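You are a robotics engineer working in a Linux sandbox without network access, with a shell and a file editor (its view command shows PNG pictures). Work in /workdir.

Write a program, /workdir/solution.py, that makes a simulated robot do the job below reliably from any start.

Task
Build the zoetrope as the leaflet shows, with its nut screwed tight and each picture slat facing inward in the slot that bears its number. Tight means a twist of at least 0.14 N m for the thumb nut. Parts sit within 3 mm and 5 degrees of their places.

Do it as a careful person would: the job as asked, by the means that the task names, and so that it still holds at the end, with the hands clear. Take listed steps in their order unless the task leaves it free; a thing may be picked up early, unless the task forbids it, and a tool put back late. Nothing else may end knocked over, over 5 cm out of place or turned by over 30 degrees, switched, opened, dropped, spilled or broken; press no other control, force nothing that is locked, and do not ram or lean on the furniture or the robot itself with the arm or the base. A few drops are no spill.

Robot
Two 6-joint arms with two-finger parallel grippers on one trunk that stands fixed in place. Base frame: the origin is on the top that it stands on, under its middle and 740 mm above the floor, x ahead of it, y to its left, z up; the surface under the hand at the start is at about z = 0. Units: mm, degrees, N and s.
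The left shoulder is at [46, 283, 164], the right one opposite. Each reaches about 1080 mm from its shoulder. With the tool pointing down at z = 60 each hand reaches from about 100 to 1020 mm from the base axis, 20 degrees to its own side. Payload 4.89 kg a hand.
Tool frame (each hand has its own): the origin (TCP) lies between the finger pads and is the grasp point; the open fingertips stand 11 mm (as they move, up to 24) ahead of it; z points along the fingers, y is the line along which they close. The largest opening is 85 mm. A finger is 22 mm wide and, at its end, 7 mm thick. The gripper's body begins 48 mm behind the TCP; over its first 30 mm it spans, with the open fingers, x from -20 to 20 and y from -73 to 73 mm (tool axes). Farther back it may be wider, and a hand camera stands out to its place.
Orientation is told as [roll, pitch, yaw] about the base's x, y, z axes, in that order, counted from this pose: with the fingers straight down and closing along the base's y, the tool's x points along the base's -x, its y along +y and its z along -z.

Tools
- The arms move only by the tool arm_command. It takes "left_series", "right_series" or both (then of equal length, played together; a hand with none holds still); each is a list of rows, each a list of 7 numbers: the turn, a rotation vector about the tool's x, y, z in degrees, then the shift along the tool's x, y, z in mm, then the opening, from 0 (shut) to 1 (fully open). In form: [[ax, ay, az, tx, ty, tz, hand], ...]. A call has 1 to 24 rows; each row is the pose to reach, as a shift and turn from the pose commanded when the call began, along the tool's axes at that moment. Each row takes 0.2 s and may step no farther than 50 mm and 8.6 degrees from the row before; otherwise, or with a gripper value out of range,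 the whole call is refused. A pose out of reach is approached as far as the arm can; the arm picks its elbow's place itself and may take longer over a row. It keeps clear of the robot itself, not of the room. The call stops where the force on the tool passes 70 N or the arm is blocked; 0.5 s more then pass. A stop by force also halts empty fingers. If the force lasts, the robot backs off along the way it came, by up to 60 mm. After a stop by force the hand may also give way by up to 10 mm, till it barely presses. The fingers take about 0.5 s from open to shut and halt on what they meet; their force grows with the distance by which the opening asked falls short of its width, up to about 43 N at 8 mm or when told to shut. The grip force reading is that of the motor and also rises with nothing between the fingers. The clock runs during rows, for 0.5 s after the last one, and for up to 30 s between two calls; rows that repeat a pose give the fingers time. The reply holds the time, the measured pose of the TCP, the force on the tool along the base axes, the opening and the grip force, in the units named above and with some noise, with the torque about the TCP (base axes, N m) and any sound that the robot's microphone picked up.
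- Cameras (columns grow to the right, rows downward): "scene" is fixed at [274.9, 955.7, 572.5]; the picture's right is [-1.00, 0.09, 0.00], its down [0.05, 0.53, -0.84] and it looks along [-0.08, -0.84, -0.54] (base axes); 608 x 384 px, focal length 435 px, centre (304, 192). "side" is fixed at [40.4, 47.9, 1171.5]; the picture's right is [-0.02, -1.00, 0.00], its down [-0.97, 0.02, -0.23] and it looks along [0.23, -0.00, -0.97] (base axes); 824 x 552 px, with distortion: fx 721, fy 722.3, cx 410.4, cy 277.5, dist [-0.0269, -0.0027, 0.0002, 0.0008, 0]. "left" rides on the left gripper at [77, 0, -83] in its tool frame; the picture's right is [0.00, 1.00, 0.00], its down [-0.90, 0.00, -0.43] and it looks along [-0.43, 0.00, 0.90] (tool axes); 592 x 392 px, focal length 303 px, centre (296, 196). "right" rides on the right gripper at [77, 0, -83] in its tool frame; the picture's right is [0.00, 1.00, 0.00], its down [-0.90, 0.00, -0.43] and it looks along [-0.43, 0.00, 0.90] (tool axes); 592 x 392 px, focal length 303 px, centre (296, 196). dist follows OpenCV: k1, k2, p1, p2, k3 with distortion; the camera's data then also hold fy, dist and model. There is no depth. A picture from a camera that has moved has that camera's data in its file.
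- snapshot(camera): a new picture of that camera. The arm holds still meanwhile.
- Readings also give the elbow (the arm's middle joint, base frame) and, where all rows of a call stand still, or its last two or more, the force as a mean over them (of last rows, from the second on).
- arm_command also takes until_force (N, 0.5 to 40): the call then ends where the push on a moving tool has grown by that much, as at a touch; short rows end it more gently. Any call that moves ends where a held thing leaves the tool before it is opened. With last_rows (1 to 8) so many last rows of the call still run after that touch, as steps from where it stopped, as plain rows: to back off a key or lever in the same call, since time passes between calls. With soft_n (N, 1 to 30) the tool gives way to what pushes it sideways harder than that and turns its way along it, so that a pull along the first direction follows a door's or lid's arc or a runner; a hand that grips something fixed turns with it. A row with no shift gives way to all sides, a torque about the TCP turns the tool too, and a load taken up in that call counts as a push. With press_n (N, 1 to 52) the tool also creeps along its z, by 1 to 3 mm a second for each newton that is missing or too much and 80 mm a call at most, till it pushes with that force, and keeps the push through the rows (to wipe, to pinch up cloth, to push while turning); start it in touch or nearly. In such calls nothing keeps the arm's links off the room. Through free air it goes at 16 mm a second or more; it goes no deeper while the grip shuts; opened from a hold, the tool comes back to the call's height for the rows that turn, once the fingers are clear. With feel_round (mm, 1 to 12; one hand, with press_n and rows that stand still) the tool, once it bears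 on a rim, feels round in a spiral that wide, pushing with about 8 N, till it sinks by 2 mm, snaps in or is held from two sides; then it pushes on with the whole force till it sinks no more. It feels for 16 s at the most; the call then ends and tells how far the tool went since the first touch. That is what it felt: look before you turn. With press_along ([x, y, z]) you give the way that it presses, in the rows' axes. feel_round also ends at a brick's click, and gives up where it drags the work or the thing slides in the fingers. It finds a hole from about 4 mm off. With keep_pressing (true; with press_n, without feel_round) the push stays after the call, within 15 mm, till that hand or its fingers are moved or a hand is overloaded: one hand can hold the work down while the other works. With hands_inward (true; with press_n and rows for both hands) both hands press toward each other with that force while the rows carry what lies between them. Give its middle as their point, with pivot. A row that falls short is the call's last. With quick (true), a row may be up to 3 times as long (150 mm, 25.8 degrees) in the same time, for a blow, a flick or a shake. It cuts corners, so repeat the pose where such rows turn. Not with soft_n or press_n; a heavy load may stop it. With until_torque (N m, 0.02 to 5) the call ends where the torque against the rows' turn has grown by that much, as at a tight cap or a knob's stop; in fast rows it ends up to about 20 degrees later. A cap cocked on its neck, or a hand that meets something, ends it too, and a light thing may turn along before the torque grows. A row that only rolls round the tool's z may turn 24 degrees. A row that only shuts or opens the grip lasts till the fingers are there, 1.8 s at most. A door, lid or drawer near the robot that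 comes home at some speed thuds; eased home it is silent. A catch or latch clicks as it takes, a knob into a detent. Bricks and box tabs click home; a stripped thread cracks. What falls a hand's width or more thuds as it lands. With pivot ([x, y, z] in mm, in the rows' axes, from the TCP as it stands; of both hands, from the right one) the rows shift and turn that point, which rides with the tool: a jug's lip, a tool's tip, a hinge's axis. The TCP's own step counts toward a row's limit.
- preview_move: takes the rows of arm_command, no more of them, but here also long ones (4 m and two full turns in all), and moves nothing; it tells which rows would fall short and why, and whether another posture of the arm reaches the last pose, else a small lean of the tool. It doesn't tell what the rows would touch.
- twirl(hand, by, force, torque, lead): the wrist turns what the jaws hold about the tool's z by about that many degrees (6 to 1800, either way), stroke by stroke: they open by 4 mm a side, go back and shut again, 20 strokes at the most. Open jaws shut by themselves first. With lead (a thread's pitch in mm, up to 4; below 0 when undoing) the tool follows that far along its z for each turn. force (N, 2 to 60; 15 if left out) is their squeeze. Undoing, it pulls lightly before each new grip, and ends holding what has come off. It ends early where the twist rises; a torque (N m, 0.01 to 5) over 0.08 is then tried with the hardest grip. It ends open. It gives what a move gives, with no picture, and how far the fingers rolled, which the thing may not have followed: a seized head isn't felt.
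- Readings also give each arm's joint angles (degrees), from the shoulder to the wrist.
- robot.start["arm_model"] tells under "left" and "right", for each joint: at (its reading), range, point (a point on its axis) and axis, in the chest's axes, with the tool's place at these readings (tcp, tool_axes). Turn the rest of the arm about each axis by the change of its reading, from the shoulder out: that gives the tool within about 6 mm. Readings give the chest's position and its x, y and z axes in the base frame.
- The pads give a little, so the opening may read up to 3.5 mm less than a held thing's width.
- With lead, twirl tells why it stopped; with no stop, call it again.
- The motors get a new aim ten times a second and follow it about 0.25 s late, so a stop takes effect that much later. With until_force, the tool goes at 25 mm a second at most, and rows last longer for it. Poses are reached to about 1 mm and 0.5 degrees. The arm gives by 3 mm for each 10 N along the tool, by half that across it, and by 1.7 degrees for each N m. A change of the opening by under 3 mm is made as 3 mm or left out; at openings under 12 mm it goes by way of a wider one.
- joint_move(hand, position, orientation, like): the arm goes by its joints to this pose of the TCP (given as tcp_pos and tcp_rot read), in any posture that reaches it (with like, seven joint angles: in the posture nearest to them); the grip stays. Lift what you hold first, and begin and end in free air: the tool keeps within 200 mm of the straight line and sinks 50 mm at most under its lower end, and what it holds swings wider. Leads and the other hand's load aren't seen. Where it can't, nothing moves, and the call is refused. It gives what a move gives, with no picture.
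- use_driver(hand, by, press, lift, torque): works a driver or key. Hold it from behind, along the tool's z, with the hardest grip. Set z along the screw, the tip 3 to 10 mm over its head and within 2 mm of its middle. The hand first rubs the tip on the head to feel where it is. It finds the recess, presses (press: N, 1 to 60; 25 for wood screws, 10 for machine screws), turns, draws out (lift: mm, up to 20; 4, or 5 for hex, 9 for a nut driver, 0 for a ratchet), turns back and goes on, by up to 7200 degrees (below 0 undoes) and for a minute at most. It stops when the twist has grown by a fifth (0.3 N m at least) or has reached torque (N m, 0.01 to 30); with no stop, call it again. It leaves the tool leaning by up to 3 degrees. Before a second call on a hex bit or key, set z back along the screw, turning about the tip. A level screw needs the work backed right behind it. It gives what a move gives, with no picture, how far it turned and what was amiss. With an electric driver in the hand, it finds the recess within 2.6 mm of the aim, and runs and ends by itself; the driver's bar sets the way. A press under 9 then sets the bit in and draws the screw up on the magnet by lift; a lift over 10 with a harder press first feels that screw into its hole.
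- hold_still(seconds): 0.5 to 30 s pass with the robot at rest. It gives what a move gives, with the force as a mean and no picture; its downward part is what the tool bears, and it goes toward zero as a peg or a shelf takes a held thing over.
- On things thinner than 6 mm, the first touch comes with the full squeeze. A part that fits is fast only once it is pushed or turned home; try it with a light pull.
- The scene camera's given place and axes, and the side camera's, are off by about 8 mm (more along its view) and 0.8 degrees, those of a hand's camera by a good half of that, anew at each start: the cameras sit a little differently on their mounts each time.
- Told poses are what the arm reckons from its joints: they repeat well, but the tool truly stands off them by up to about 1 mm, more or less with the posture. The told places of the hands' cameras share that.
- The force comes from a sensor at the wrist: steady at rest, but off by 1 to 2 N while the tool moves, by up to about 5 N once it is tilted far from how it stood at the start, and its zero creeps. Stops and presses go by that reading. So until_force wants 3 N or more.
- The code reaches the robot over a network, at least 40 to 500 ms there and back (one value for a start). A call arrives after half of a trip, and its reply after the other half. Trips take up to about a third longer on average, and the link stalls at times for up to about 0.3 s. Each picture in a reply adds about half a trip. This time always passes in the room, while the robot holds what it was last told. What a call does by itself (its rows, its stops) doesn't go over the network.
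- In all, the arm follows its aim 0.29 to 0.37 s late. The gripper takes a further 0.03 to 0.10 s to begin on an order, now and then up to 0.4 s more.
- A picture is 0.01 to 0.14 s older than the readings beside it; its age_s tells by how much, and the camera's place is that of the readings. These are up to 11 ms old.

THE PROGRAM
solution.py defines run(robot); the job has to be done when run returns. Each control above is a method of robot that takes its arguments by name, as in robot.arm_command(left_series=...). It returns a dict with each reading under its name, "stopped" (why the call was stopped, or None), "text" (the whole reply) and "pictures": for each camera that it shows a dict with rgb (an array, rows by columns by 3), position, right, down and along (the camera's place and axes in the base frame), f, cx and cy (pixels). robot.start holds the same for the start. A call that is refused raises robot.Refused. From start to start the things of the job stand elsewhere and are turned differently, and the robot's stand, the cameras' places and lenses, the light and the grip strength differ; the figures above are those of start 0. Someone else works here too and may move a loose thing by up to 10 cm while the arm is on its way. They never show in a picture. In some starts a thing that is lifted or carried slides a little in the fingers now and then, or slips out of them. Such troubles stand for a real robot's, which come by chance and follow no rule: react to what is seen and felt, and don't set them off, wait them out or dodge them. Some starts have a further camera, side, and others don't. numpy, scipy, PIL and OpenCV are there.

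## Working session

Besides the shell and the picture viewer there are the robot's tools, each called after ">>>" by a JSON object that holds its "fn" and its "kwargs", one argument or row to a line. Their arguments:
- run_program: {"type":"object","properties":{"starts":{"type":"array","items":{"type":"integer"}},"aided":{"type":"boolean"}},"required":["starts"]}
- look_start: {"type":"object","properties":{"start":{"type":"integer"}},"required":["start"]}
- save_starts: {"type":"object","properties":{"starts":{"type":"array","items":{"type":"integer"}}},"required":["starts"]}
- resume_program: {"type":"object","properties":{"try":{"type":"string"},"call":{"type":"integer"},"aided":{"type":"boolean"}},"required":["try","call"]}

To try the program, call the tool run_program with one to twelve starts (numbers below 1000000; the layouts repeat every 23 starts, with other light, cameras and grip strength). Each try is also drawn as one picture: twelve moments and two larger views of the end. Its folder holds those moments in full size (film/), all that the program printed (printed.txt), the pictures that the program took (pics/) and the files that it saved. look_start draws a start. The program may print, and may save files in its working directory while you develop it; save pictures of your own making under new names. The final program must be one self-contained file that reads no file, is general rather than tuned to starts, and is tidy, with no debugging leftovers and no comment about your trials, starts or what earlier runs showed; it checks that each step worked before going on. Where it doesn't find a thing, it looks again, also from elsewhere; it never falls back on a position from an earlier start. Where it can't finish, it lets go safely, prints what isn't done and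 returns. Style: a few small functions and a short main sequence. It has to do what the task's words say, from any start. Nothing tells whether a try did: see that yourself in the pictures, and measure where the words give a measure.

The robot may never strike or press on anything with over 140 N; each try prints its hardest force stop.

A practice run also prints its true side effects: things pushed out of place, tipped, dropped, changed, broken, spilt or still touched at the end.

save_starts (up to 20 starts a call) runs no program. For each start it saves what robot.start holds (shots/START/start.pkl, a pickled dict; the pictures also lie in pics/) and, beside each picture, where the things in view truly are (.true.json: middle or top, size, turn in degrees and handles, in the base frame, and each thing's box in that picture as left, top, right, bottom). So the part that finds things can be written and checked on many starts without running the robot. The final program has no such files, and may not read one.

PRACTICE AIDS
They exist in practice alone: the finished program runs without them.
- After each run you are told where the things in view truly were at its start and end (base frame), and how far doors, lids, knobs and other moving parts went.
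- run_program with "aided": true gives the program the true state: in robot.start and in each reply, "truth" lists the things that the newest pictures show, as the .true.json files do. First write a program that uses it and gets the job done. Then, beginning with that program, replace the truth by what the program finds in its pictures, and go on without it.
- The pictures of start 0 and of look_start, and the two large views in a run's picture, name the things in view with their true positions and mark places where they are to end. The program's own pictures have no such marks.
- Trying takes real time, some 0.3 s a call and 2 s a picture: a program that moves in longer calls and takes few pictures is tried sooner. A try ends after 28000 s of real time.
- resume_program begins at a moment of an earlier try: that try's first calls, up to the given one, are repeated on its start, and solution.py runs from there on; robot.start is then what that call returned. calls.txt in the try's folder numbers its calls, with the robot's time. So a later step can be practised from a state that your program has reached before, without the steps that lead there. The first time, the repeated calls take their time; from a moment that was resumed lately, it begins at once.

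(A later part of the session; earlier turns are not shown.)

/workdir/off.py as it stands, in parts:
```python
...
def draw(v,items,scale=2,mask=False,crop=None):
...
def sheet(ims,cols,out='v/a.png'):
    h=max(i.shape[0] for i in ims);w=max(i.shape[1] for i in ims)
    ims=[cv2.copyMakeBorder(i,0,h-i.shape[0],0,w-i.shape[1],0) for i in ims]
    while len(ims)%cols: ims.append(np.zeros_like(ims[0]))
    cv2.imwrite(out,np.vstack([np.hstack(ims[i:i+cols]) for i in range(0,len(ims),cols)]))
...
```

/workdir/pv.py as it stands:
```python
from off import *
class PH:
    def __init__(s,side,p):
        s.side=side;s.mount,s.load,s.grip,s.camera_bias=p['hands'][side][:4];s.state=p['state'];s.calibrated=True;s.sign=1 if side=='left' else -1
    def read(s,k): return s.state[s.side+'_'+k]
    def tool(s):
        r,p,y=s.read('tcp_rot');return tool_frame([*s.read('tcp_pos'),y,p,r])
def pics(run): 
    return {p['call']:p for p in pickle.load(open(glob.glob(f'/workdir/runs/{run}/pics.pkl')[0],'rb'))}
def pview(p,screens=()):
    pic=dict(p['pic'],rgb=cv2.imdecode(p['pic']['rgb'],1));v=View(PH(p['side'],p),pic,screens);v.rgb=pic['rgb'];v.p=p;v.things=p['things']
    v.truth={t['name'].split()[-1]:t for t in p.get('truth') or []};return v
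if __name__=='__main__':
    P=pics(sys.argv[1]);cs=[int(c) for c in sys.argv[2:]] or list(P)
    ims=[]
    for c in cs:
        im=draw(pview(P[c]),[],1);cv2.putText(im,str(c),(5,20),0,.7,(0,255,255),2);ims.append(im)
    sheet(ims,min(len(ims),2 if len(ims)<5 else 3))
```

>>> {"fn": "run_program", "kwargs": {
  "starts": [184,185,186,187,188,189,190,191,192,193,194,195],
  "aided": true
}}

```text
start 184: the program ran to its end; ended at 1248 s after 624 calls; force stops 0; side effects: none; picture: runs/050_start184/film.png
truly, at the start (base frame, mm): zoetrope foot middle [294.0, 30.0, 50.0], turned -105.0 degrees; steel collar middle [145.0, 112.0, 7.0], turned -75.0 degrees; slotted drum middle [313.0, 429.0, 13.0], turned -96.0 degrees; picture slat middle [265.0, -96.0, 53.0], turned -90.0 degrees; picture slat middle [170.0, 216.0, 53.0], turned -90.0 degrees; picture slat middle [360.0, 216.0, 53.0], turned -90.0 degrees; picture slat middle [170.0, -96.0, 53.0], turned -90.0 degrees; picture slat middle [265.0, 216.0, 53.0], turned -90.0 degrees; picture slat middle [360.0, -96.0, 53.0], turned -90.0 degrees; picture slat middle [170.0, 280.0, 53.0], turned -90.0 degrees; picture slat middle [265.0, -160.0, 53.0], turned -90.0 degrees; picture slat middle [360.0, -160.0, 53.0], turned -90.0 degrees; picture slat middle [265.0, 280.0, 53.0], turned -90.0 degrees; picture slat middle [170.0, -160.0, 53.0], turned -90.0 degrees; picture slat middle [360.0, 280.0, 53.0], turned -90.0 degrees; red hoop middle [286.0, -341.0, 10.0], turned -62.0 degrees
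truly, at the end (base frame, mm): zoetrope foot middle [294.0, 29.0, 50.0], turned -105.0 degrees; steel collar middle [294.0, 29.0, 57.0], turned -75.0 degrees; slotted drum middle [293.0, 29.0, 77.0], turned -104.0 degrees; picture slat middle [377.0, 8.0, 118.0], turned -104.0 degrees; picture slat middle [300.0, 380.0, 2.0], turned -180.0 degrees; picture slat middle [360.0, 216.0, 53.0], turned -90.0 degrees; picture slat middle [170.0, -96.0, 53.0], turned -90.0 degrees; picture slat middle [265.0, 216.0, 53.0], turned -90.0 degrees; picture slat middle [360.0, -96.0, 53.0], turned -90.0 degrees; picture slat middle [170.0, 280.0, 53.0], turned -90.0 degrees; picture slat middle [265.0, -160.0, 53.0], turned -90.0 degrees; picture slat middle [360.0, -160.0, 53.0], turned -90.0 degrees; picture slat middle [314.0, 110.0, 117.0], turned -14.0 degrees; picture slat middle [354.0, 91.0, 118.0], turned -44.0 degrees; picture slat middle [376.0, 52.0, 118.0], turned -75.0 degrees; red hoop middle [286.0, -341.0, 10.0], turned -62.0 degrees
Stopped because there is no clear way for the right hand. Not done: slat 2, slat 3, slat 4, slat 5, slat 6, slat 7, slat 8, slat 9

start 185: the program ran to its end; ended at 776 s after 391 calls; force stops 0; side effects: none; picture: runs/050_start185/film.png
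truly, at the start (base frame, mm): zoetrope foot middle [293.0, 63.0, 50.0], turned -102.0 degrees; steel collar middle [106.0, 98.0, 7.0], turned -120.0 degrees; slotted drum middle [257.0, 464.0, 13.0], turned -120.0 degrees; picture slat middle [265.0, -96.0, 53.0], turned -90.0 degrees; picture slat middle [170.0, 216.0, 53.0], turned -90.0 degrees; picture slat middle [360.0, 216.0, 53.0], turned -90.0 degrees; picture slat middle [170.0, -96.0, 53.0], turned -90.0 degrees; picture slat middle [265.0, 216.0, 53.0], turned -90.0 degrees; picture slat middle [360.0, -96.0, 53.0], turned -90.0 degrees; picture slat middle [170.0, 280.0, 53.0], turned -90.0 degrees; picture slat middle [265.0, -160.0, 53.0], turned -90.0 degrees; picture slat middle [360.0, -160.0, 53.0], turned -90.0 degrees; picture slat middle [265.0, 280.0, 53.0], turned -90.0 degrees; picture slat middle [170.0, -160.0, 53.0], turned -90.0 degrees; picture slat middle [360.0, 280.0, 53.0], turned -90.0 degrees; red hoop middle [266.0, -344.0, 10.0], turned -92.0 degrees
truly, at the end (base frame, mm): zoetrope foot middle [293.0, 63.0, 50.0], turned -101.0 degrees; slotted drum middle [292.0, 63.0, 77.0], turned -120.0 degrees; picture slat middle [265.0, -96.0, 53.0], turned -90.0 degrees; picture slat middle [170.0, 216.0, 53.0], turned -90.0 degrees; picture slat middle [360.0, 216.0, 53.0], turned -90.0 degrees; picture slat middle [170.0, -96.0, 53.0], turned -90.0 degrees; picture slat middle [267.0, 216.0, 53.0], turned -90.0 degrees; picture slat middle [360.0, -96.0, 53.0], turned -90.0 degrees; picture slat middle [170.0, 280.0, 53.0], turned -90.0 degrees; picture slat middle [265.0, -160.0, 53.0], turned -90.0 degrees; picture slat middle [360.0, -160.0, 53.0], turned -90.0 degrees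; picture slat middle [336.0, 138.0, 118.0], turned -30.0 degrees; picture slat middle [366.0, 106.0, 118.0], turned -60.0 degrees; picture slat middle [279.0, 168.0, 14.0], turned -52.0 degrees; red hoop middle [266.0, -344.0, 10.0], turned -92.0 degrees; thumb nut middle [293.0, 63.0, 100.0], turned -39.0 degrees
Stopped because there is no way to free the slat. Not done: slat 12, slat 1, slat 2, slat 3, slat 4, slat 5, slat 6, slat 7, slat 8, slat 9

start 186: the program ran to its end; ended at 1277 s after 594 calls; force stops 0; side effects: none; picture: runs/050_start186/film.png
truly, at the start (base frame, mm): zoetrope foot middle [358.0, 108.0, 50.0], turned -90.0 degrees; steel collar middle [205.0, 120.0, 7.0], turned -103.0 degrees; slotted drum middle [275.0, 488.0, 13.0], turned -104.0 degrees; picture slat middle [315.0, -46.0, 53.0], turned -90.0 degrees; picture slat middle [220.0, 266.0, 53.0], turned -90.0 degrees; picture slat middle [410.0, 266.0, 53.0], turned -90.0 degrees; picture slat middle [220.0, -46.0, 53.0], turned -90.0 degrees; picture slat middle [315.0, 266.0, 53.0], turned -90.0 degrees; picture slat middle [410.0, -46.0, 53.0], turned -90.0 degrees; picture slat middle [220.0, 330.0, 53.0], turned -90.0 degrees; picture slat middle [315.0, -110.0, 53.0], turned -90.0 degrees; picture slat middle [410.0, -110.0, 53.0], turned -90.0 degrees; picture slat middle [315.0, 330.0, 53.0], turned -90.0 degrees; picture slat middle [220.0, -110.0, 53.0], turned -90.0 degrees; picture slat middle [410.0, 330.0, 53.0], turned -90.0 degrees; red hoop middle [231.0, -279.0, 10.0], turned -88.0 degrees
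truly, at the end (base frame, mm): zoetrope foot middle [358.0, 108.0, 50.0], turned -90.0 degrees; steel collar middle [358.0, 108.0, 57.0], turned -103.0 degrees; slotted drum middle [358.0, 108.0, 77.0], turned -107.0 degrees; picture slat middle [438.0, 84.0, 117.0], turned -107.0 degrees; picture slat middle [420.0, 43.0, 117.0], turned -137.0 degrees; picture slat middle [379.0, 21.0, 117.0], turned -167.0 degrees; picture slat middle [333.0, 22.0, 117.0], turned 163.0 degrees; picture slat middle [294.0, 46.0, 117.0], turned 133.0 degrees; picture slat middle [276.0, 88.0, 118.0], turned 103.0 degrees; picture slat middle [279.0, 132.0, 117.0], turned 73.0 degrees; picture slat middle [299.0, 170.0, 118.0], turned 43.0 degrees; picture slat middle [338.0, 194.0, 117.0], turned 13.0 degrees; picture slat middle [383.0, 190.0, 118.0], turned -16.0 degrees; picture slat middle [419.0, 164.0, 117.0], turned -47.0 degrees; picture slat middle [439.0, 127.0, 117.0], turned -77.0 degrees; red hoop middle [231.0, -279.0, 10.0], turned -88.0 degrees

start 187: the program ran to its end; ended at 1047 s after 422 calls; force stops 0; side effects: none; picture: runs/050_start187/film.png
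truly, at the start (base frame, mm): zoetrope foot middle [322.0, 113.0, 50.0], turned -85.0 degrees; steel collar middle [191.0, 178.0, 7.0], turned -70.0 degrees; slotted drum middle [275.0, 469.0, 13.0], turned -88.0 degrees; picture slat middle [315.0, -46.0, 53.0], turned -90.0 degrees; picture slat middle [220.0, 266.0, 53.0], turned -90.0 degrees; picture slat middle [410.0, 266.0, 53.0], turned -90.0 degrees; picture slat middle [220.0, -46.0, 53.0], turned -90.0 degrees; picture slat middle [315.0, 266.0, 53.0], turned -90.0 degrees; picture slat middle [410.0, -46.0, 53.0], turned -90.0 degrees; picture slat middle [220.0, 330.0, 53.0], turned -90.0 degrees; picture slat middle [315.0, -110.0, 53.0], turned -90.0 degrees; picture slat middle [410.0, -110.0, 53.0], turned -90.0 degrees; picture slat middle [315.0, 330.0, 53.0], turned -90.0 degrees; picture slat middle [220.0, -110.0, 53.0], turned -90.0 degrees; picture slat middle [410.0, 330.0, 53.0], turned -90.0 degrees; red hoop middle [203.0, -257.0, 10.0], turned -89.0 degrees
truly, at the end (base frame, mm): zoetrope foot middle [321.0, 112.0, 50.0], turned -85.0 degrees; steel collar middle [321.0, 112.0, 57.0], turned -75.0 degrees; slotted drum middle [321.0, 112.0, 77.0], turned -90.0 degrees; picture slat middle [315.0, -46.0, 53.0], turned -90.0 degrees; picture slat middle [220.0, 266.0, 53.0], turned -90.0 degrees; picture slat middle [408.0, 266.0, 53.0], turned -90.0 degrees; picture slat middle [220.0, -46.0, 53.0], turned -90.0 degrees; picture slat middle [315.0, 266.0, 53.0], turned -90.0 degrees; picture slat middle [410.0, -46.0, 53.0], turned -90.0 degrees; picture slat middle [220.0, 330.0, 53.0], turned -90.0 degrees; picture slat middle [315.0, -110.0, 53.0], turned -90.0 degrees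; picture slat middle [410.0, -110.0, 53.0], turned -90.0 degrees; picture slat middle [321.0, 201.0, 117.0], turned 0.0 degrees; picture slat middle [365.0, 187.0, 118.0], turned -30.0 degrees; picture slat middle [411.0, 305.0, 52.0], turned -90.0 degrees; red hoop middle [203.0, -257.0, 10.0], turned -89.0 degrees
Stopped because slat 12 is nowhere to be seen. Not done: slat 12, slat 1, slat 2, slat 3, slat 4, slat 5, slat 6, slat 7, slat 8, slat 9

start 188: the program ran to its end; ended at 1606 s after 793 calls; force stops 0; side effects: none; picture: runs/050_start188/film.png
truly, at the start (base frame, mm): zoetrope foot middle [342.0, 132.0, 50.0], turned -81.0 degrees; steel collar middle [164.0, 91.0, 7.0], turned -91.0 degrees; slotted drum middle [258.0, 490.0, 13.0], turned -96.0 degrees; picture slat middle [315.0, -46.0, 53.0], turned -90.0 degrees; picture slat middle [220.0, 266.0, 53.0], turned -90.0 degrees; picture slat middle [410.0, 266.0, 53.0], turned -90.0 degrees; picture slat middle [220.0, -46.0, 53.0], turned -90.0 degrees; picture slat middle [315.0, 266.0, 53.0], turned -90.0 degrees; picture slat middle [410.0, -46.0, 53.0], turned -90.0 degrees; picture slat middle [220.0, 330.0, 53.0], turned -90.0 degrees; picture slat middle [315.0, -110.0, 53.0], turned -90.0 degrees; picture slat middle [410.0, -110.0, 53.0], turned -90.0 degrees; picture slat middle [315.0, 330.0, 53.0], turned -90.0 degrees; picture slat middle [220.0, -110.0, 53.0], turned -90.0 degrees; picture slat middle [410.0, 330.0, 53.0], turned -90.0 degrees; red hoop middle [353.0, -303.0, 10.0], turned -102.0 degrees
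truly, at the end (base frame, mm): zoetrope foot middle [342.0, 131.0, 50.0], turned -81.0 degrees; slotted drum middle [342.0, 131.0, 77.0], turned -104.0 degrees; picture slat middle [428.0, 109.0, 117.0], turned -104.0 degrees; picture slat middle [404.0, 71.0, 118.0], turned -135.0 degrees; picture slat middle [421.0, 154.0, 117.0], turned -74.0 degrees; picture slat middle [220.0, -46.0, 53.0], turned -90.0 degrees; picture slat middle [315.0, 266.0, 53.0], turned -90.0 degrees; picture slat middle [410.0, -46.0, 53.0], turned -90.0 degrees; picture slat middle [220.0, 330.0, 53.0], turned -90.0 degrees; picture slat middle [315.0, -110.0, 53.0], turned -90.0 degrees; picture slat middle [410.0, -110.0, 53.0], turned -90.0 degrees; picture slat middle [363.0, 216.0, 118.0], turned -14.0 degrees; picture slat middle [404.0, 194.0, 117.0], turned -44.0 degrees; picture slat middle [410.0, 297.0, 37.0], turned 180.0 degrees; red hoop middle [353.0, -303.0, 10.0], turned -102.0 degrees; thumb nut middle [342.0, 131.0, 100.0], turned 23.0 degrees
Stopped because slat 3 is nowhere to be seen. Not done: slat 3, slat 4, slat 5, slat 6, slat 7, slat 8, slat 9

start 189: the program ran to its end; ended at 1186 s after 495 calls; force stops 0; side effects: none; picture: runs/050_start189/film.png
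truly, at the start (base frame, mm): zoetrope foot middle [331.0, 78.0, 50.0], turned -99.0 degrees; steel collar middle [140.0, 112.0, 7.0], turned -86.0 degrees; slotted drum middle [421.0, 515.0, 13.0], turned -94.0 degrees; picture slat middle [315.0, -46.0, 53.0], turned -90.0 degrees; picture slat middle [220.0, 266.0, 53.0], turned -90.0 degrees; picture slat middle [410.0, 266.0, 53.0], turned -90.0 degrees; picture slat middle [220.0, -46.0, 53.0], turned -90.0 degrees; picture slat middle [315.0, 266.0, 53.0], turned -90.0 degrees; picture slat middle [410.0, -46.0, 53.0], turned -90.0 degrees; picture slat middle [220.0, 330.0, 53.0], turned -90.0 degrees; picture slat middle [315.0, -110.0, 53.0], turned -90.0 degrees; picture slat middle [410.0, -110.0, 53.0], turned -90.0 degrees; picture slat middle [315.0, 330.0, 53.0], turned -90.0 degrees; picture slat middle [220.0, -110.0, 53.0], turned -90.0 degrees; picture slat middle [410.0, 330.0, 53.0], turned -90.0 degrees; red hoop middle [237.0, -264.0, 10.0], turned -101.0 degrees
truly, at the end (base frame, mm): zoetrope foot middle [331.0, 77.0, 50.0], turned -99.0 degrees; steel collar middle [331.0, 77.0, 57.0], turned -87.0 degrees; slotted drum middle [331.0, 77.0, 77.0], turned -92.0 degrees; picture slat middle [414.0, 75.0, 117.0], turned -92.0 degrees; picture slat middle [278.0, 219.0, 13.0], turned -106.0 degrees; picture slat middle [410.0, 266.0, 53.0], turned -90.0 degrees; picture slat middle [220.0, -46.0, 53.0], turned -90.0 degrees; picture slat middle [315.0, 266.0, 53.0], turned -90.0 degrees; picture slat middle [410.0, -46.0, 53.0], turned -90.0 degrees; picture slat middle [220.0, 330.0, 53.0], turned -90.0 degrees; picture slat middle [315.0, -110.0, 53.0], turned -90.0 degrees;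 picture slat middle [410.0, -110.0, 53.0], turned -90.0 degrees; picture slat middle [333.0, 160.0, 117.0], turned -2.0 degrees; picture slat middle [378.0, 153.0, 117.0], turned -32.0 degrees; picture slat middle [404.0, 117.0, 117.0], turned -62.0 degrees; red hoop middle [237.0, -264.0, 10.0], turned -101.0 degrees
Stopped because the right arm fell short of its aim. Not done: slat 2, slat 3, slat 4, slat 5, slat 6, slat 7, slat 8, slat 9

start 190: the program ran to its end; ended at 1386 s after 725 calls; force stops 0; side effects: none; picture: runs/050_start190/film.png
truly, at the start (base frame, mm): zoetrope foot middle [296.0, 66.0, 50.0], turned -72.0 degrees; steel collar middle [128.0, 89.0, 7.0], turned -79.0 degrees; slotted drum middle [276.0, 429.0, 13.0], turned -94.0 degrees; picture slat middle [265.0, -96.0, 53.0], turned -90.0 degrees; picture slat middle [170.0, 216.0, 53.0], turned -90.0 degrees; picture slat middle [360.0, 216.0, 53.0], turned -90.0 degrees; picture slat middle [170.0, -96.0, 53.0], turned -90.0 degrees; picture slat middle [265.0, 216.0, 53.0], turned -90.0 degrees; picture slat middle [360.0, -96.0, 53.0], turned -90.0 degrees; picture slat middle [170.0, 280.0, 53.0], turned -90.0 degrees; picture slat middle [265.0, -160.0, 53.0], turned -90.0 degrees; picture slat middle [360.0, -160.0, 53.0], turned -90.0 degrees; picture slat middle [265.0, 280.0, 53.0], turned -90.0 degrees; picture slat middle [170.0, -160.0, 53.0], turned -90.0 degrees; picture slat middle [360.0, 280.0, 53.0], turned -90.0 degrees; red hoop middle [317.0, -342.0, 10.0], turned -125.0 degrees
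truly, at the end (base frame, mm): zoetrope foot middle [296.0, 65.0, 50.0], turned -72.0 degrees; steel collar middle [295.0, 65.0, 57.0], turned -85.0 degrees; slotted drum middle [296.0, 65.0, 77.0], turned -89.0 degrees; picture slat middle [381.0, 66.0, 118.0], turned -89.0 degrees; picture slat middle [371.0, 23.0, 118.0], turned -119.0 degrees; picture slat middle [341.0, -11.0, 117.0], turned -149.0 degrees; picture slat middle [297.0, -24.0, 117.0], turned -179.0 degrees; picture slat middle [254.0, -10.0, 118.0], turned 151.0 degrees; picture slat middle [343.0, -50.0, 15.0], turned -177.0 degrees; picture slat middle [170.0, 280.0, 53.0], turned -90.0 degrees; picture slat middle [265.0, -160.0, 53.0], turned -90.0 degrees; picture slat middle [360.0, -160.0, 53.0], turned -90.0 degrees; picture slat middle [295.0, 151.0, 118.0], turned 1.0 degrees; picture slat middle [339.0, 143.0, 117.0], turned -29.0 degrees; picture slat middle [372.0, 111.0, 117.0], turned -59.0 degrees; red hoop middle [317.0, -342.0, 10.0], turned -125.0 degrees
Stopped because there is no way to free the slat. Not done: slat 6, slat 7, slat 8, slat 9

start 191: the program ran to its end; ended at 814 s after 409 calls; force stops 0; side effects: none; picture: runs/050_start191/film.png
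truly, at the start (base frame, mm): zoetrope foot middle [337.0, 130.0, 50.0], turned -104.0 degrees; steel collar middle [165.0, 145.0, 7.0], turned -56.0 degrees; slotted drum middle [260.0, 462.0, 13.0], turned -90.0 degrees; picture slat middle [315.0, -46.0, 53.0], turned -90.0 degrees; picture slat middle [220.0, 266.0, 53.0], turned -90.0 degrees; picture slat middle [410.0, 266.0, 53.0], turned -90.0 degrees; picture slat middle [220.0, -46.0, 53.0], turned -90.0 degrees; picture slat middle [315.0, 266.0, 53.0], turned -90.0 degrees; picture slat middle [410.0, -46.0, 53.0], turned -90.0 degrees; picture slat middle [220.0, 330.0, 53.0], turned -90.0 degrees; picture slat middle [315.0, -110.0, 53.0], turned -90.0 degrees; picture slat middle [410.0, -110.0, 53.0], turned -90.0 degrees; picture slat middle [315.0, 330.0, 53.0], turned -90.0 degrees; picture slat middle [220.0, -110.0, 53.0], turned -90.0 degrees; picture slat middle [410.0, 330.0, 53.0], turned -90.0 degrees; red hoop middle [373.0, -289.0, 10.0], turned -125.0 degrees
truly, at the end (base frame, mm): zoetrope foot middle [336.0, 130.0, 50.0], turned -104.0 degrees; steel collar middle [337.0, 129.0, 57.0], turned -58.0 degrees; slotted drum middle [336.0, 130.0, 77.0], turned -90.0 degrees; picture slat middle [425.0, 130.0, 117.0], turned -90.0 degrees; picture slat middle [258.0, 223.0, 16.0], turned 177.0 degrees; picture slat middle [410.0, 266.0, 53.0], turned -90.0 degrees; picture slat middle [220.0, -46.0, 53.0], turned -90.0 degrees; picture slat middle [315.0, 266.0, 53.0], turned -90.0 degrees; picture slat middle [410.0, -46.0, 53.0], turned -90.0 degrees; picture slat middle [220.0, 330.0, 53.0], turned -90.0 degrees; picture slat middle [315.0, -110.0, 53.0], turned -90.0 degrees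; picture slat middle [410.0, -110.0, 53.0], turned -90.0 degrees; picture slat middle [335.0, 216.0, 118.0], turned 0.0 degrees; picture slat middle [379.0, 204.0, 118.0], turned -30.0 degrees; picture slat middle [413.0, 175.0, 117.0], turned -60.0 degrees; red hoop middle [373.0, -289.0, 10.0], turned -125.0 degrees
Stopped because there is no way to free the slat. Not done: slat 2, slat 3, slat 4, slat 5, slat 6, slat 7, slat 8, slat 9

start 192: the program ran to its end; ended at 766 s after 411 calls; force stops 0; side effects: none; picture: runs/050_start192/film.png
truly, at the start (base frame, mm): zoetrope foot middle [354.0, 140.0, 50.0], turned -103.0 degrees; steel collar middle [183.0, 82.0, 7.0], turned -92.0 degrees; slotted drum middle [275.0, 514.0, 13.0], turned -106.0 degrees; picture slat middle [315.0, -46.0, 53.0], turned -90.0 degrees; picture slat middle [220.0, 266.0, 53.0], turned -90.0 degrees; picture slat middle [410.0, 266.0, 53.0], turned -90.0 degrees; picture slat middle [220.0, -46.0, 53.0], turned -90.0 degrees; picture slat middle [315.0, 266.0, 53.0], turned -90.0 degrees; picture slat middle [410.0, -46.0, 53.0], turned -90.0 degrees; picture slat middle [220.0, 330.0, 53.0], turned -90.0 degrees; picture slat middle [315.0, -110.0, 53.0], turned -90.0 degrees; picture slat middle [410.0, -110.0, 53.0], turned -90.0 degrees; picture slat middle [315.0, 330.0, 53.0], turned -90.0 degrees; picture slat middle [220.0, -110.0, 53.0], turned -90.0 degrees; picture slat middle [410.0, 330.0, 53.0], turned -90.0 degrees; red hoop middle [318.0, -291.0, 10.0], turned -101.0 degrees
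truly, at the end (base frame, mm): zoetrope foot middle [354.0, 139.0, 50.0], turned -103.0 degrees; steel collar middle [354.0, 139.0, 57.0], turned -92.0 degrees; slotted drum middle [353.0, 140.0, 77.0], turned -105.0 degrees; picture slat middle [440.0, 118.0, 117.0], turned -105.0 degrees; picture slat middle [417.0, 77.0, 117.0], turned -135.0 degrees; picture slat middle [377.0, 54.0, 117.0], turned -165.0 degrees; picture slat middle [331.0, 53.0, 117.0], turned 165.0 degrees; picture slat middle [291.0, 76.0, 117.0], turned 135.0 degrees; picture slat middle [270.0, 117.0, 118.0], turned 105.0 degrees; picture slat middle [273.0, 160.0, 117.0], turned 75.0 degrees; picture slat middle [294.0, 198.0, 117.0], turned 45.0 degrees; picture slat middle [329.0, 225.0, 117.0], turned 15.0 degrees; picture slat middle [376.0, 226.0, 117.0], turned -15.0 degrees; picture slat middle [416.0, 203.0, 117.0], turned -45.0 degrees; picture slat middle [433.0, 162.0, 117.0], turned -75.0 degrees; red hoop middle [318.0, -291.0, 10.0], turned -101.0 degrees

start 193: the program ran to its end; ended at 587 s after 337 calls; force stops 0; side effects: zt slat2 is still touched; picture: runs/050_start193/film.png
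truly, at the start (base frame, mm): zoetrope foot middle [306.0, 37.0, 50.0], turned -110.0 degrees; steel collar middle [132.0, 89.0, 7.0], turned -62.0 degrees; slotted drum middle [287.0, 459.0, 13.0], turned -110.0 degrees; picture slat middle [265.0, -96.0, 53.0], turned -90.0 degrees; picture slat middle [170.0, 216.0, 53.0], turned -90.0 degrees; picture slat middle [360.0, 216.0, 53.0], turned -90.0 degrees; picture slat middle [170.0, -96.0, 53.0], turned -90.0 degrees; picture slat middle [265.0, 216.0, 53.0], turned -90.0 degrees; picture slat middle [360.0, -96.0, 53.0], turned -90.0 degrees; picture slat middle [170.0, 280.0, 53.0], turned -90.0 degrees; picture slat middle [265.0, -160.0, 53.0], turned -90.0 degrees; picture slat middle [360.0, -160.0, 53.0], turned -90.0 degrees; picture slat middle [265.0, 280.0, 53.0], turned -90.0 degrees; picture slat middle [170.0, -160.0, 53.0], turned -90.0 degrees; picture slat middle [360.0, 280.0, 53.0], turned -90.0 degrees; red hoop middle [276.0, -360.0, 10.0], turned -113.0 degrees
truly, at the end (base frame, mm): zoetrope foot middle [306.0, 36.0, 50.0], turned -110.0 degrees; steel collar middle [306.0, 36.0, 57.0], turned -61.0 degrees; slotted drum middle [306.0, 36.0, 77.0], turned -105.0 degrees; picture slat middle [392.0, 13.0, 117.0], turned -105.0 degrees; picture slat middle [288.0, 212.0, 252.0], turned -45.0 degrees; picture slat middle [360.0, 216.0, 53.0], turned -90.0 degrees; picture slat middle [170.0, -96.0, 53.0], turned -90.0 degrees; picture slat middle [265.0, 216.0, 53.0], turned -90.0 degrees; picture slat middle [360.0, -96.0, 53.0], turned -90.0 degrees; picture slat middle [170.0, 280.0, 53.0], turned -90.0 degrees; picture slat middle [265.0, -160.0, 53.0], turned -90.0 degrees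; picture slat middle [360.0, -160.0, 53.0], turned -90.0 degrees; picture slat middle [328.0, 122.0, 117.0], turned -15.0 degrees; picture slat middle [369.0, 99.0, 117.0], turned -45.0 degrees; picture slat middle [388.0, 58.0, 118.0], turned -75.0 degrees; red hoop middle [276.0, -360.0, 10.0], turned -113.0 degrees
Stopped because there is no clear way for the left hand. Not done: slat 2, slat 3, slat 4, slat 5, slat 6, slat 7, slat 8, slat 9
The hands could not be cleared.

start 194: the program ran to its end; ended at 799 s after 435 calls; force stops 0; side effects: none; picture: runs/050_start194/film.png
truly, at the start (base frame, mm): zoetrope foot middle [338.0, 120.0, 50.0], turned -103.0 degrees; steel collar middle [185.0, 156.0, 7.0], turned -115.0 degrees; slotted drum middle [242.0, 505.0, 13.0], turned -98.0 degrees; picture slat middle [315.0, -46.0, 53.0], turned -90.0 degrees; picture slat middle [220.0, 266.0, 53.0], turned -90.0 degrees; picture slat middle [410.0, 266.0, 53.0], turned -90.0 degrees; picture slat middle [220.0, -46.0, 53.0], turned -90.0 degrees; picture slat middle [315.0, 266.0, 53.0], turned -90.0 degrees; picture slat middle [410.0, -46.0, 53.0], turned -90.0 degrees; picture slat middle [220.0, 330.0, 53.0], turned -90.0 degrees; picture slat middle [315.0, -110.0, 53.0], turned -90.0 degrees; picture slat middle [410.0, -110.0, 53.0], turned -90.0 degrees; picture slat middle [315.0, 330.0, 53.0], turned -90.0 degrees; picture slat middle [220.0, -110.0, 53.0], turned -90.0 degrees; picture slat middle [410.0, 330.0, 53.0], turned -90.0 degrees; red hoop middle [348.0, -289.0, 10.0], turned -94.0 degrees
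truly, at the end (base frame, mm): zoetrope foot middle [338.0, 119.0, 50.0], turned -103.0 degrees; steel collar middle [338.0, 120.0, 57.0], turned -118.0 degrees; slotted drum middle [338.0, 119.0, 77.0], turned -90.0 degrees; picture slat middle [427.0, 119.0, 117.0], turned -90.0 degrees; picture slat middle [415.0, 74.0, 117.0], turned -120.0 degrees; picture slat middle [382.0, 42.0, 117.0], turned -150.0 degrees; picture slat middle [337.0, 30.0, 117.0], turned 180.0 degrees; picture slat middle [294.0, 46.0, 118.0], turned 150.0 degrees; picture slat middle [263.0, 77.0, 118.0], turned 119.0 degrees; picture slat middle [255.0, 120.0, 117.0], turned 90.0 degrees; picture slat middle [261.0, 165.0, 117.0], turned 60.0 degrees; picture slat middle [294.0, 197.0, 117.0], turned 30.0 degrees; picture slat middle [339.0, 205.0, 118.0], turned 0.0 degrees; picture slat middle [382.0, 193.0, 118.0], turned -30.0 degrees; picture slat middle [415.0, 164.0, 117.0], turned -60.0 degrees; red hoop middle [348.0, -289.0, 10.0], turned -94.0 degrees

start 195: the program ran to its end; ended at 1242 s after 561 calls; force stops 0; side effects: none; picture: runs/050_start195/film.png
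truly, at the start (base frame, mm): zoetrope foot middle [362.0, 127.0, 50.0], turned -114.0 degrees; steel collar middle [166.0, 101.0, 7.0], turned -119.0 degrees; slotted drum middle [363.0, 516.0, 13.0], turned -78.0 degrees; picture slat middle [315.0, -46.0, 53.0], turned -90.0 degrees; picture slat middle [220.0, 266.0, 53.0], turned -90.0 degrees; picture slat middle [410.0, 266.0, 53.0], turned -90.0 degrees; picture slat middle [220.0, -46.0, 53.0], turned -90.0 degrees; picture slat middle [315.0, 266.0, 53.0], turned -90.0 degrees; picture slat middle [410.0, -46.0, 53.0], turned -90.0 degrees; picture slat middle [220.0, 330.0, 53.0], turned -90.0 degrees; picture slat middle [315.0, -110.0, 53.0], turned -90.0 degrees; picture slat middle [410.0, -110.0, 53.0], turned -90.0 degrees; picture slat middle [315.0, 330.0, 53.0], turned -90.0 degrees; picture slat middle [220.0, -110.0, 53.0], turned -90.0 degrees; picture slat middle [410.0, 330.0, 53.0], turned -90.0 degrees; red hoop middle [234.0, -305.0, 10.0], turned -98.0 degrees
truly, at the end (base frame, mm): zoetrope foot middle [362.0, 126.0, 50.0], turned -115.0 degrees; steel collar middle [362.0, 126.0, 57.0], turned -120.0 degrees; slotted drum middle [362.0, 126.0, 77.0], turned -76.0 degrees; picture slat middle [449.0, 148.0, 117.0], turned -76.0 degrees; picture slat middle [448.0, 102.0, 117.0], turned -106.0 degrees; picture slat middle [424.0, 62.0, 117.0], turned -136.0 degrees; picture slat middle [382.0, 46.0, 117.0], turned -166.0 degrees; picture slat middle [338.0, 40.0, 117.0], turned 164.0 degrees; picture slat middle [303.0, 69.0, 117.0], turned 134.0 degrees; picture slat middle [276.0, 105.0, 117.0], turned 104.0 degrees; picture slat middle [280.0, 150.0, 118.0], turned 74.0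 degrees; picture slat middle [301.0, 191.0, 117.0], turned 44.0 degrees; picture slat middle [341.0, 213.0, 117.0], turned 14.0 degrees; picture slat middle [385.0, 206.0, 117.0], turned -16.0 degrees; picture slat middle [424.0, 186.0, 118.0], turned -46.0 degrees; red hoop middle [234.0, -305.0, 10.0], turned -98.0 degrees
```

```bash
cd /workdir; grep -c DROPPED runs/050*/log.txt | sed 's/.*start//; s/.log.txt//' | tr '\n' ' '; echo; grep -h "is not in its rack" runs/050*/log.txt | wc -l; grep -l BUG runs/050*/log.txt; for s in 184 193 189; do echo == $s; n=$(grep -n DROPPED runs/050_start$s/log.txt | tail -1 | cut -d: -f1); tail -n +$n runs/050_start$s/log.txt | grep -E "DROPPED|TROUBLE|found stray|chose (lift|free|put|take|hand)|closed [0-9s]|dragged" | sed 's/TROUBLE Trouble//' | cut -c1-170 | head -16; done
```

```text
184:1 185:1 186:5 187:1 188:3 189:3 190:5 191:1 192:0 193:1 194:1 195:4 
28
== 184
594 #259 DROPPED 2 <[-1.36 2.96 3.34 -0.29 -2.44 5.54]> [169.7 216.0] [[[109.0 218.0 11.0] -90.0 101]]
594 #261 ('let go') [0 0]
597 #263 chose take the slat left [169.7 216.0 92.0 -90.0 0.00 0.00] cost 4.20 room 12.0
602 #268 ('slat 2 is not in its rack') [0 0]
610 #275 found stray <[170.2 284.2 56.2 -2.04 -7.03 -5.12]> tipped 0.33 TRUE [[[109.0 218.0 11.0] -90.0 101]]
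634 #284 found stray <[109.4 218.3 8.30 -179.8 11.9 3.01]> False 0.94 TRUE [[[109.0 218.0 11.0] -90.0 101]]
651 #341 chose free the slat left [108.2 220.6 37.0 -75.0 20.0 -0.00] cost 21.7 room 21.6
681 #345 dragged [0.00 -30.0 0.00 0.00 0.00 0.00] [0.64 -0.27 0.84 0.10 -0.30 0.00] [0.00 0.00 -0.60]
682 #348 ('there is no way to take the stray') [0 0]
699 #358 found stray <[107.0 212.0 -1.07 179.9 0.89 6.87]> False 0.83 TRUE [[[107.0 212.0 2.00] -90.0 90]]
714 #374 chose take the stray left [124.2 212.0 20.2 -0.13 14.1 -0.02] cost 47.9 room 5.64
726 #379 closed stray 36.0 27.5 [-0.70 0.40 -1.10]
728 #384 chose hand the slat over left [361.5 281.1 200.0 45.0 52.5 -0.00] cost 59.4 room 7.20
733 #386 chose take the slat right [318.5 238.2 216.7 134.8 0.06 -52.5] cost 4.87 room 12.0
733 #388 ('there is no clear way for the right hand') [0 0]
737 #391 chose put it down left [300.0 362.0 26.5 -90.0 15.0 0.00] cost 24.0 room 21.1
== 193
505 #254 DROPPED 2 <[-0.65 2.63 3.31 3.85 -3.06 -4.45]> [168.5 216.2] [[[143.0 166.0 2.00] 23.0 90]]
505 #256 ('let go') [0 0]
508 #258 chose take the slat left [168.5 216.2 92.0 -90.0 0.00 0.00] cost 4.19 room 12.0
512 #263 ('slat 2 is not in its rack') [0 0]
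518 #270 found stray <[174.6 279.7 63.6 -17.2 0.87 88.7]> tipped 0.31 TRUE [[[143.0 166.0 2.00] 23.0 90]]
539 #279 found stray <[142.0 166.2 -2.90 -66.9 0.35 2.14]> False 0.96 TRUE [[[143.0 166.0 2.00] 23.0 90]]
539 #280 chose take the stray left [146.8 155.0 15.9 -66.9 0.35 0.00] cost 18.5 room 10.3
556 #286 closed stray 36.0 25.2 [0.80 -0.30 -0.30]
558 #290 chose hand the slat over left [346.8 272.8 202.2 -135.0 -45.0 0.00] cost 48.8 room 10.7
562 #292 chose take the slat right [322.1 247.2 203.7 135.1 -0.14 -44.9] cost 4.94 room 12.0
575 #298 closed 2 4.00 28.5 [-0.90 2.20 3.10]
578 #302 ('there is no clear way for the left hand') [0 0]
581 #305 ('there is no clear way for the left hand') [0 0]
581 #307 ('there is no clear way for the left hand') [0 0]
581 #309 ('there is no clear way for the left hand') [0 0]
581 #311 ('there is no clear way for the left hand') [0 0]
== 189
679 #295 DROPPED 2 <[2.29 -3.53 10.5 0.59 3.12 -4.05]> [219.0 265.6] [[[278.0 219.0 13.0] -106.0 95]]
679 #297 ('let go') [0 0]
683 #299 chose take the slat left [219.0 265.6 92.0 -90.0 0.00 0.00] cost 5.49 room 12.0
688 #304 ('slat 2 is not in its rack') [0 0]
696 #311 found stray <[261.0 227.9 44.4 -20.5 -3.24 -6.75]> tipped 0.44 TRUE [[[278.0 219.0 13.0] -106.0 95]]
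721 #320 found stray <[278.6 219.5 10.8 -13.6 5.88 19.9]> True 1.07 TRUE [[[278.0 219.0 13.0] -106.0 95]]
734 #323 chose take the stray right [256.9 217.2 33.2 155.8 22.3 -21.4] cost 92.8 room 10.3
741 #327 ('the right arm fell short of its aim') [0 0]
765 #338 found stray <[278.2 219.4 10.9 -13.6 5.64 19.9]> True 1.09 TRUE [[[278.0 219.0 13.0] -106.0 95]]
782 #341 chose take the stray right [256.5 217.2 33.3 155.8 22.5 -21.5] cost 92.8 room 10.3
789 #345 ('the right arm fell short of its aim') [0 0]
813 #356 found stray <[278.5 219.4 10.9 -13.7 5.73 19.7]> True 1.11 TRUE [[[278.0 219.0 13.0] -106.0 95]]
824 #359 chose take the stray right [256.8 217.2 33.3 155.8 22.5 -21.2] cost 93.1 room 10.2
832 #363 ('the right arm fell short of its aim') [0 0]
855 #374 found stray <[278.3 219.4 11.2 -13.6 5.39 20.0]> True 1.10 TRUE [[[278.0 219.0 13.0] -106.0 95]]
866 #377 chose take the stray right [256.4 217.1 33.4 155.7 22.7 -21.6] cost 92.5 room 10.4
```

```bash
cd /workdir && export OMP_NUM_THREADS=1; for s in 185 190 191 187 188; do echo == $s; n=$(grep -n DROPPED runs/050_start$s/log.txt | tail -1 | cut -d: -f1); tail -n +$n runs/050_start$s/log.txt | grep -E "DROPPED|TROUBLE|found stray|chose (lift|free|put|take|hand)|closed [0-9s]|dragged" | sed 's/TROUBLE Trouble//' | cut -c1-170 | grep -v "let go\|take the slat\|not in its" | head -6; done; awk '{n=substr($2,2)+0} n>=321 && n<=327' runs/050_start189/log.txt | cut -c1-250
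```

```text
== 185
450 #211 DROPPED 12 <[-3.60 -4.93 2.85 -2.12 -3.07 -2.42]> [360.5 280.2] [[[302.0 280.0 21.0] -92.0 90]]
462 #227 found stray <[362.4 219.4 51.9 1.65 -3.97 5.50]> tipped 0.53 TRUE [[[302.0 280.0 21.0] -92.0 90]]
482 #236 found stray <[302.7 279.7 18.3 -1.68 -0.86 -1.52]> False 0.98 TRUE [[[302.0 280.0 21.0] -92.0 90]]
482 #237 chose take the stray left [302.4 279.7 37.2 -1.68 -0.86 -0.00] cost 22.0 room 4.71
499 #242 closed stray 36.0 23.2 [-0.20 -0.10 0.60]
500 #246 chose hand the slat over left [131.7 79.4 192.1 -90.0 -45.0 -0.00] cost 50 room 71.3
== 190
1169 #612 DROPPED 6 <[-2.38 -0.47 9.81 -2.73 -2.98 3.24]> [360.4 -96.2] [[[343.0 -50.0 15.0] -177.0 106]]
1182 #628 found stray <[385.6 -3.99 26.4 -15.5 4.77 92.8]> tipped 0.27 TRUE [[[343.0 -50.0 15.0] -177.0 106]]
1201 #637 found stray <[343.5 -50.3 11.1 93.5 16.2 9.09]> False 0.87 TRUE [[[343.0 -50.0 15.0] -177.0 106]]
1201 #639 ('there is no way to free the slat') [0 0]
1226 #649 found stray <[343.6 -50.5 11.0 -86.6 -16.4 -10.8]> False 0.77 TRUE [[[343.0 -50.0 15.0] -177.0 106]]
1226 #651 ('there is no way to free the slat') [0 0]
== 191
548 #257 DROPPED 2 <[-1.62 -1.38 9.70 0.28 -0.21 1.74]> [218.9 266.4] [[[258.0 223.0 16.0] 177.0 107]]
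563 #273 found stray <[244.7 221.3 24.1 -6.21 -9.44 108.0]> tipped 0.45 TRUE [[[258.0 223.0 16.0] 177.0 107]]
584 #282 found stray <[258.0 223.8 12.9 -93.2 15.3 1.39]> True 1.11 TRUE [[[258.0 223.0 16.0] 177.0 107]]
584 #289 ('there is no way to free the slat') [0 0]
615 #299 found stray <[257.7 223.6 13.7 -92.8 15.0 0.71]> True 1.12 TRUE [[[258.0 223.0 16.0] 177.0 107]]
615 #306 ('there is no way to free the slat') [0 0]
== 187
490 #235 DROPPED 12 <[-2.14 3.88 6.42 0.61 2.37 3.96]> [409.6 330.5] [[[412.0 306.0 51.0] -92.0 43]]
503 #251 found stray <[411.0 305.2 52.8 -2.07 2.32 39.5]> tipped 0.65 TRUE [[[412.0 306.0 51.0] -92.0 43]]
526 #256 closed 12 12.0 39.0 [-9.80 -0.40 0.90]
528 #259 ('the fingers missed the slat') [0 0]
537 #266 found stray <[410.8 305.2 52.7 -0.68 2.08 40.2]> tipped 0.65 TRUE [[[411.0 306.0 52.0] -90.0 42]]
560 #271 closed 12 11.5 39.2 [-8.40 -1.10 0.80]
== 188
787 #427 DROPPED 2 <[-2.91 2.49 8.64 1.63 -4.85 4.82]> [220.3 266.0] [[[153.0 260.0 2.00] -88.0 90]]
799 #443 found stray <[249.5 310.7 59.5 16.6 -6.09 35.6]> tipped 0.28 TRUE [[[153.0 260.0 2.00] -88.0 90] [[410.0 297.0 37.0] 180.0 90]]
820 #452 found stray <[153.0 260.2 -1.95 2.05 0.17 -1.42]> False 1.00 TRUE [[[153.0 260.0 2.00] -88.0 90] [[410.0 297.0 37.0] 180.0 90]]
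831 #508 chose free the slat left [151.9 262.3 26.8 -60.0 20.0 0.00] cost 32.0 room 12.0
849 #512 dragged [0.00 -60.0 0.00 0.00 0.00 0.00] [-0.15 -0.18 2.03 -0.10 -0.10 0.00] [0.50 -0.40 -0.10]
851 #515 ('there is no way to take the stray') [0 0]
721 #321 preview left hand would fall short: row 6 (row 6: the arm would meet the robot's body; short by 22.0 mm and 0.0 degrees; no clear posture reaches the last pose from here; it does with the tool turned by [13.0
721 #321 unreachable left [[256.9 217.2 33.2 -204.2 22.3 -21.4]]
734 #323 chose take the stray right [256.9 217.2 33.2 155.8 22.3 -21.4] cost 92.8 room 10.3
741 #327 TROUBLE Trouble('the right arm fell short of its aim') [0 0]
```

```bash
cd /workdir && export OMP_NUM_THREADS=1; awk '{n=substr($2,2)+0} n>=246 && n<=290' runs/050_start185/log.txt | grep -E "TROUBLE|found stray|reply|!!|chose (free|put|take|hand)" | cut -c1-170; echo; grep -E "DROPPED|TROUBLE|found stray" runs/050_start188/log.txt | cut -c1-150 | head -8; sed -n '325,326p' runs/050_start189/calls.txt | cut -c1-300; python3 - <<'E'
import sys; sys.path.insert(0,'/workdir')
from pv import *
ims=[]
for r,c in (('185',None),('190',637),('191',282),('189',320),('187',251),('188',None)):
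    P=pics('050_start'+r)
    if r=='185': c=min(k for k in P if k>268)
    if r=='188': c=443
    ks=sorted(k for k in P if k<=c);k=ks[-2] if r in('190','191','189') else ks[-1]
    im=draw(pview(P[k]),[],1);cv2.putText(im,f'{r} {k}',(5,20),0,.7,(0,255,255),2);ims.append(im)
sheet(ims,3)
E
```

```text
500 #246 chose hand the slat over left [131.7 79.4 192.1 -90.0 -45.0 -0.00] cost 50 room 71.3
505 #247 reply arm_command [head pan, tilt: [5.7, 66.2]]
505 #248 chose take the slat right [131.9 36.1 204.4 180.0 0.07 -44.9] cost 8.74 room 12.0
509 #249 reply arm_command [head pan, tilt: [5.7, 66.2]]
512 #250 reply arm_command [head pan, tilt: [5.7, 66.2]]
512 #252 TROUBLE Trouble('the right arm fell short of its aim') [0 0]
514 #253 reply arm_command [head pan, tilt: [5.7, 66.2]]
519 #254 reply arm_command [head pan, tilt: [5.7, 66.2]]
521 #255 reply arm_command [head pan, tilt: [5.7, 66.2]]
521 #256 chose put it down left [400.0 339.9 24.3 90.0 0.00 0.00] cost 36.0 room 7.73
532 #257 reply arm_command [head pan, tilt: [5.7, 66.2]]
535 #258 reply arm_command [head pan, tilt: [5.7, 66.2]]
536 #259 reply arm_command [head pan, tilt: [5.7, 66.2]]
538 #260 reply arm_command [head pan, tilt: [5.7, 66.2]]
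539 #261 reply arm_command [head pan, tilt: [5.7, 66.2]]
544 #263 reply arm_command [head pan, tilt: [5.7, 66.2]]
546 #264 reply arm_command [head pan, tilt: [5.7, 66.2]]
550 #267 reply arm_command [head pan, tilt: [5.7, 66.2]]
553 #270 reply arm_command [head pan, tilt: [5.7, 66.2]]
553 #271 found stray <[400.9 340.0 -1.37 90.0 0.33 0.74]> False 0.96 TRUE [[[400.0 340.0 2.00] 0.00 90]]
553 #272 chose take the stray left [400.9 340.1 17.5 90.0 0.33 0.00] cost 5.45 room 18.3
563 #273 reply arm_command [head pan, tilt: [5.7, 66.2]]
564 #274 reply arm_command [head pan, tilt: [5.7, 66.2]]
566 #275 reply arm_command [head pan, tilt: [5.7, 66.2] stopped in row 3 (left hand): the force on the tool changed by as much as was asked; the commanded pose now lies o
567 #276 reply arm_command [head pan, tilt: [5.7, 66.2]]
569 #277 reply arm_command [head pan, tilt: [5.7, 66.2]]
570 #279 reply arm_command [head pan, tilt: [5.7, 66.2]]
570 #281 chose hand the slat over left [131.7 80.0 192.8 -90.0 -45.0 -0.00] cost 50 room 72.1
575 #282 reply arm_command [head pan, tilt: [5.7, 66.2]]
578 #283 reply arm_command [head pan, tilt: [5.7, 66.2]]
578 #284 chose take the slat right [131.6 34.8 202.8 180.2 0.14 -45.2] cost 8.78 room 12.0
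583 #285 reply arm_command [head pan, tilt: [5.7, 66.2]]
585 #286 reply arm_command [head pan, tilt: [5.7, 66.2]]
585 #288 TROUBLE Trouble('the right arm fell short of its aim') [0 0]
587 #289 reply arm_command [head pan, tilt: [5.7, 66.2]]
592 #290 reply arm_command [head pan, tilt: [5.7, 66.2]]

81 #66 TROUBLE Trouble('the fingers missed the collar') [0 0]
425 #195 DROPPED 10 <[0.26 -0.20 1.77 1.88 1.56 1.62]> [315.1 330.0] [[[295.0 381.0 14.0] 176.0 105]]
425 #197 TROUBLE Trouble('let go') [0 0]
432 #204 TROUBLE Trouble('slat 10 is not in its rack') [0 0]
437 #211 found stray <[315.2 265.9 57.5 -0.02 -6.59 -1.69]> tipped 0.59 TRUE [[[295.0 381.0 14.0] 176.0 105]]
457 #220 found stray <[295.8 380.2 11.9 -93.7 -15.7 2.17]> False 0.93 TRUE [[[295.0 381.0 14.0] 176.0 105]]
490 #243 TROUBLE Trouble('the right arm fell short of its aim') [0 0]
521 #261 found stray <[180.2 159.8 -1.56 -0.60 -0.54 -2.86]> False 1.00 TRUE [[[180.0 160.0 2.00] 89.0 90]]
325 741.3 s arm_command
326 741.7 s snapshot
```

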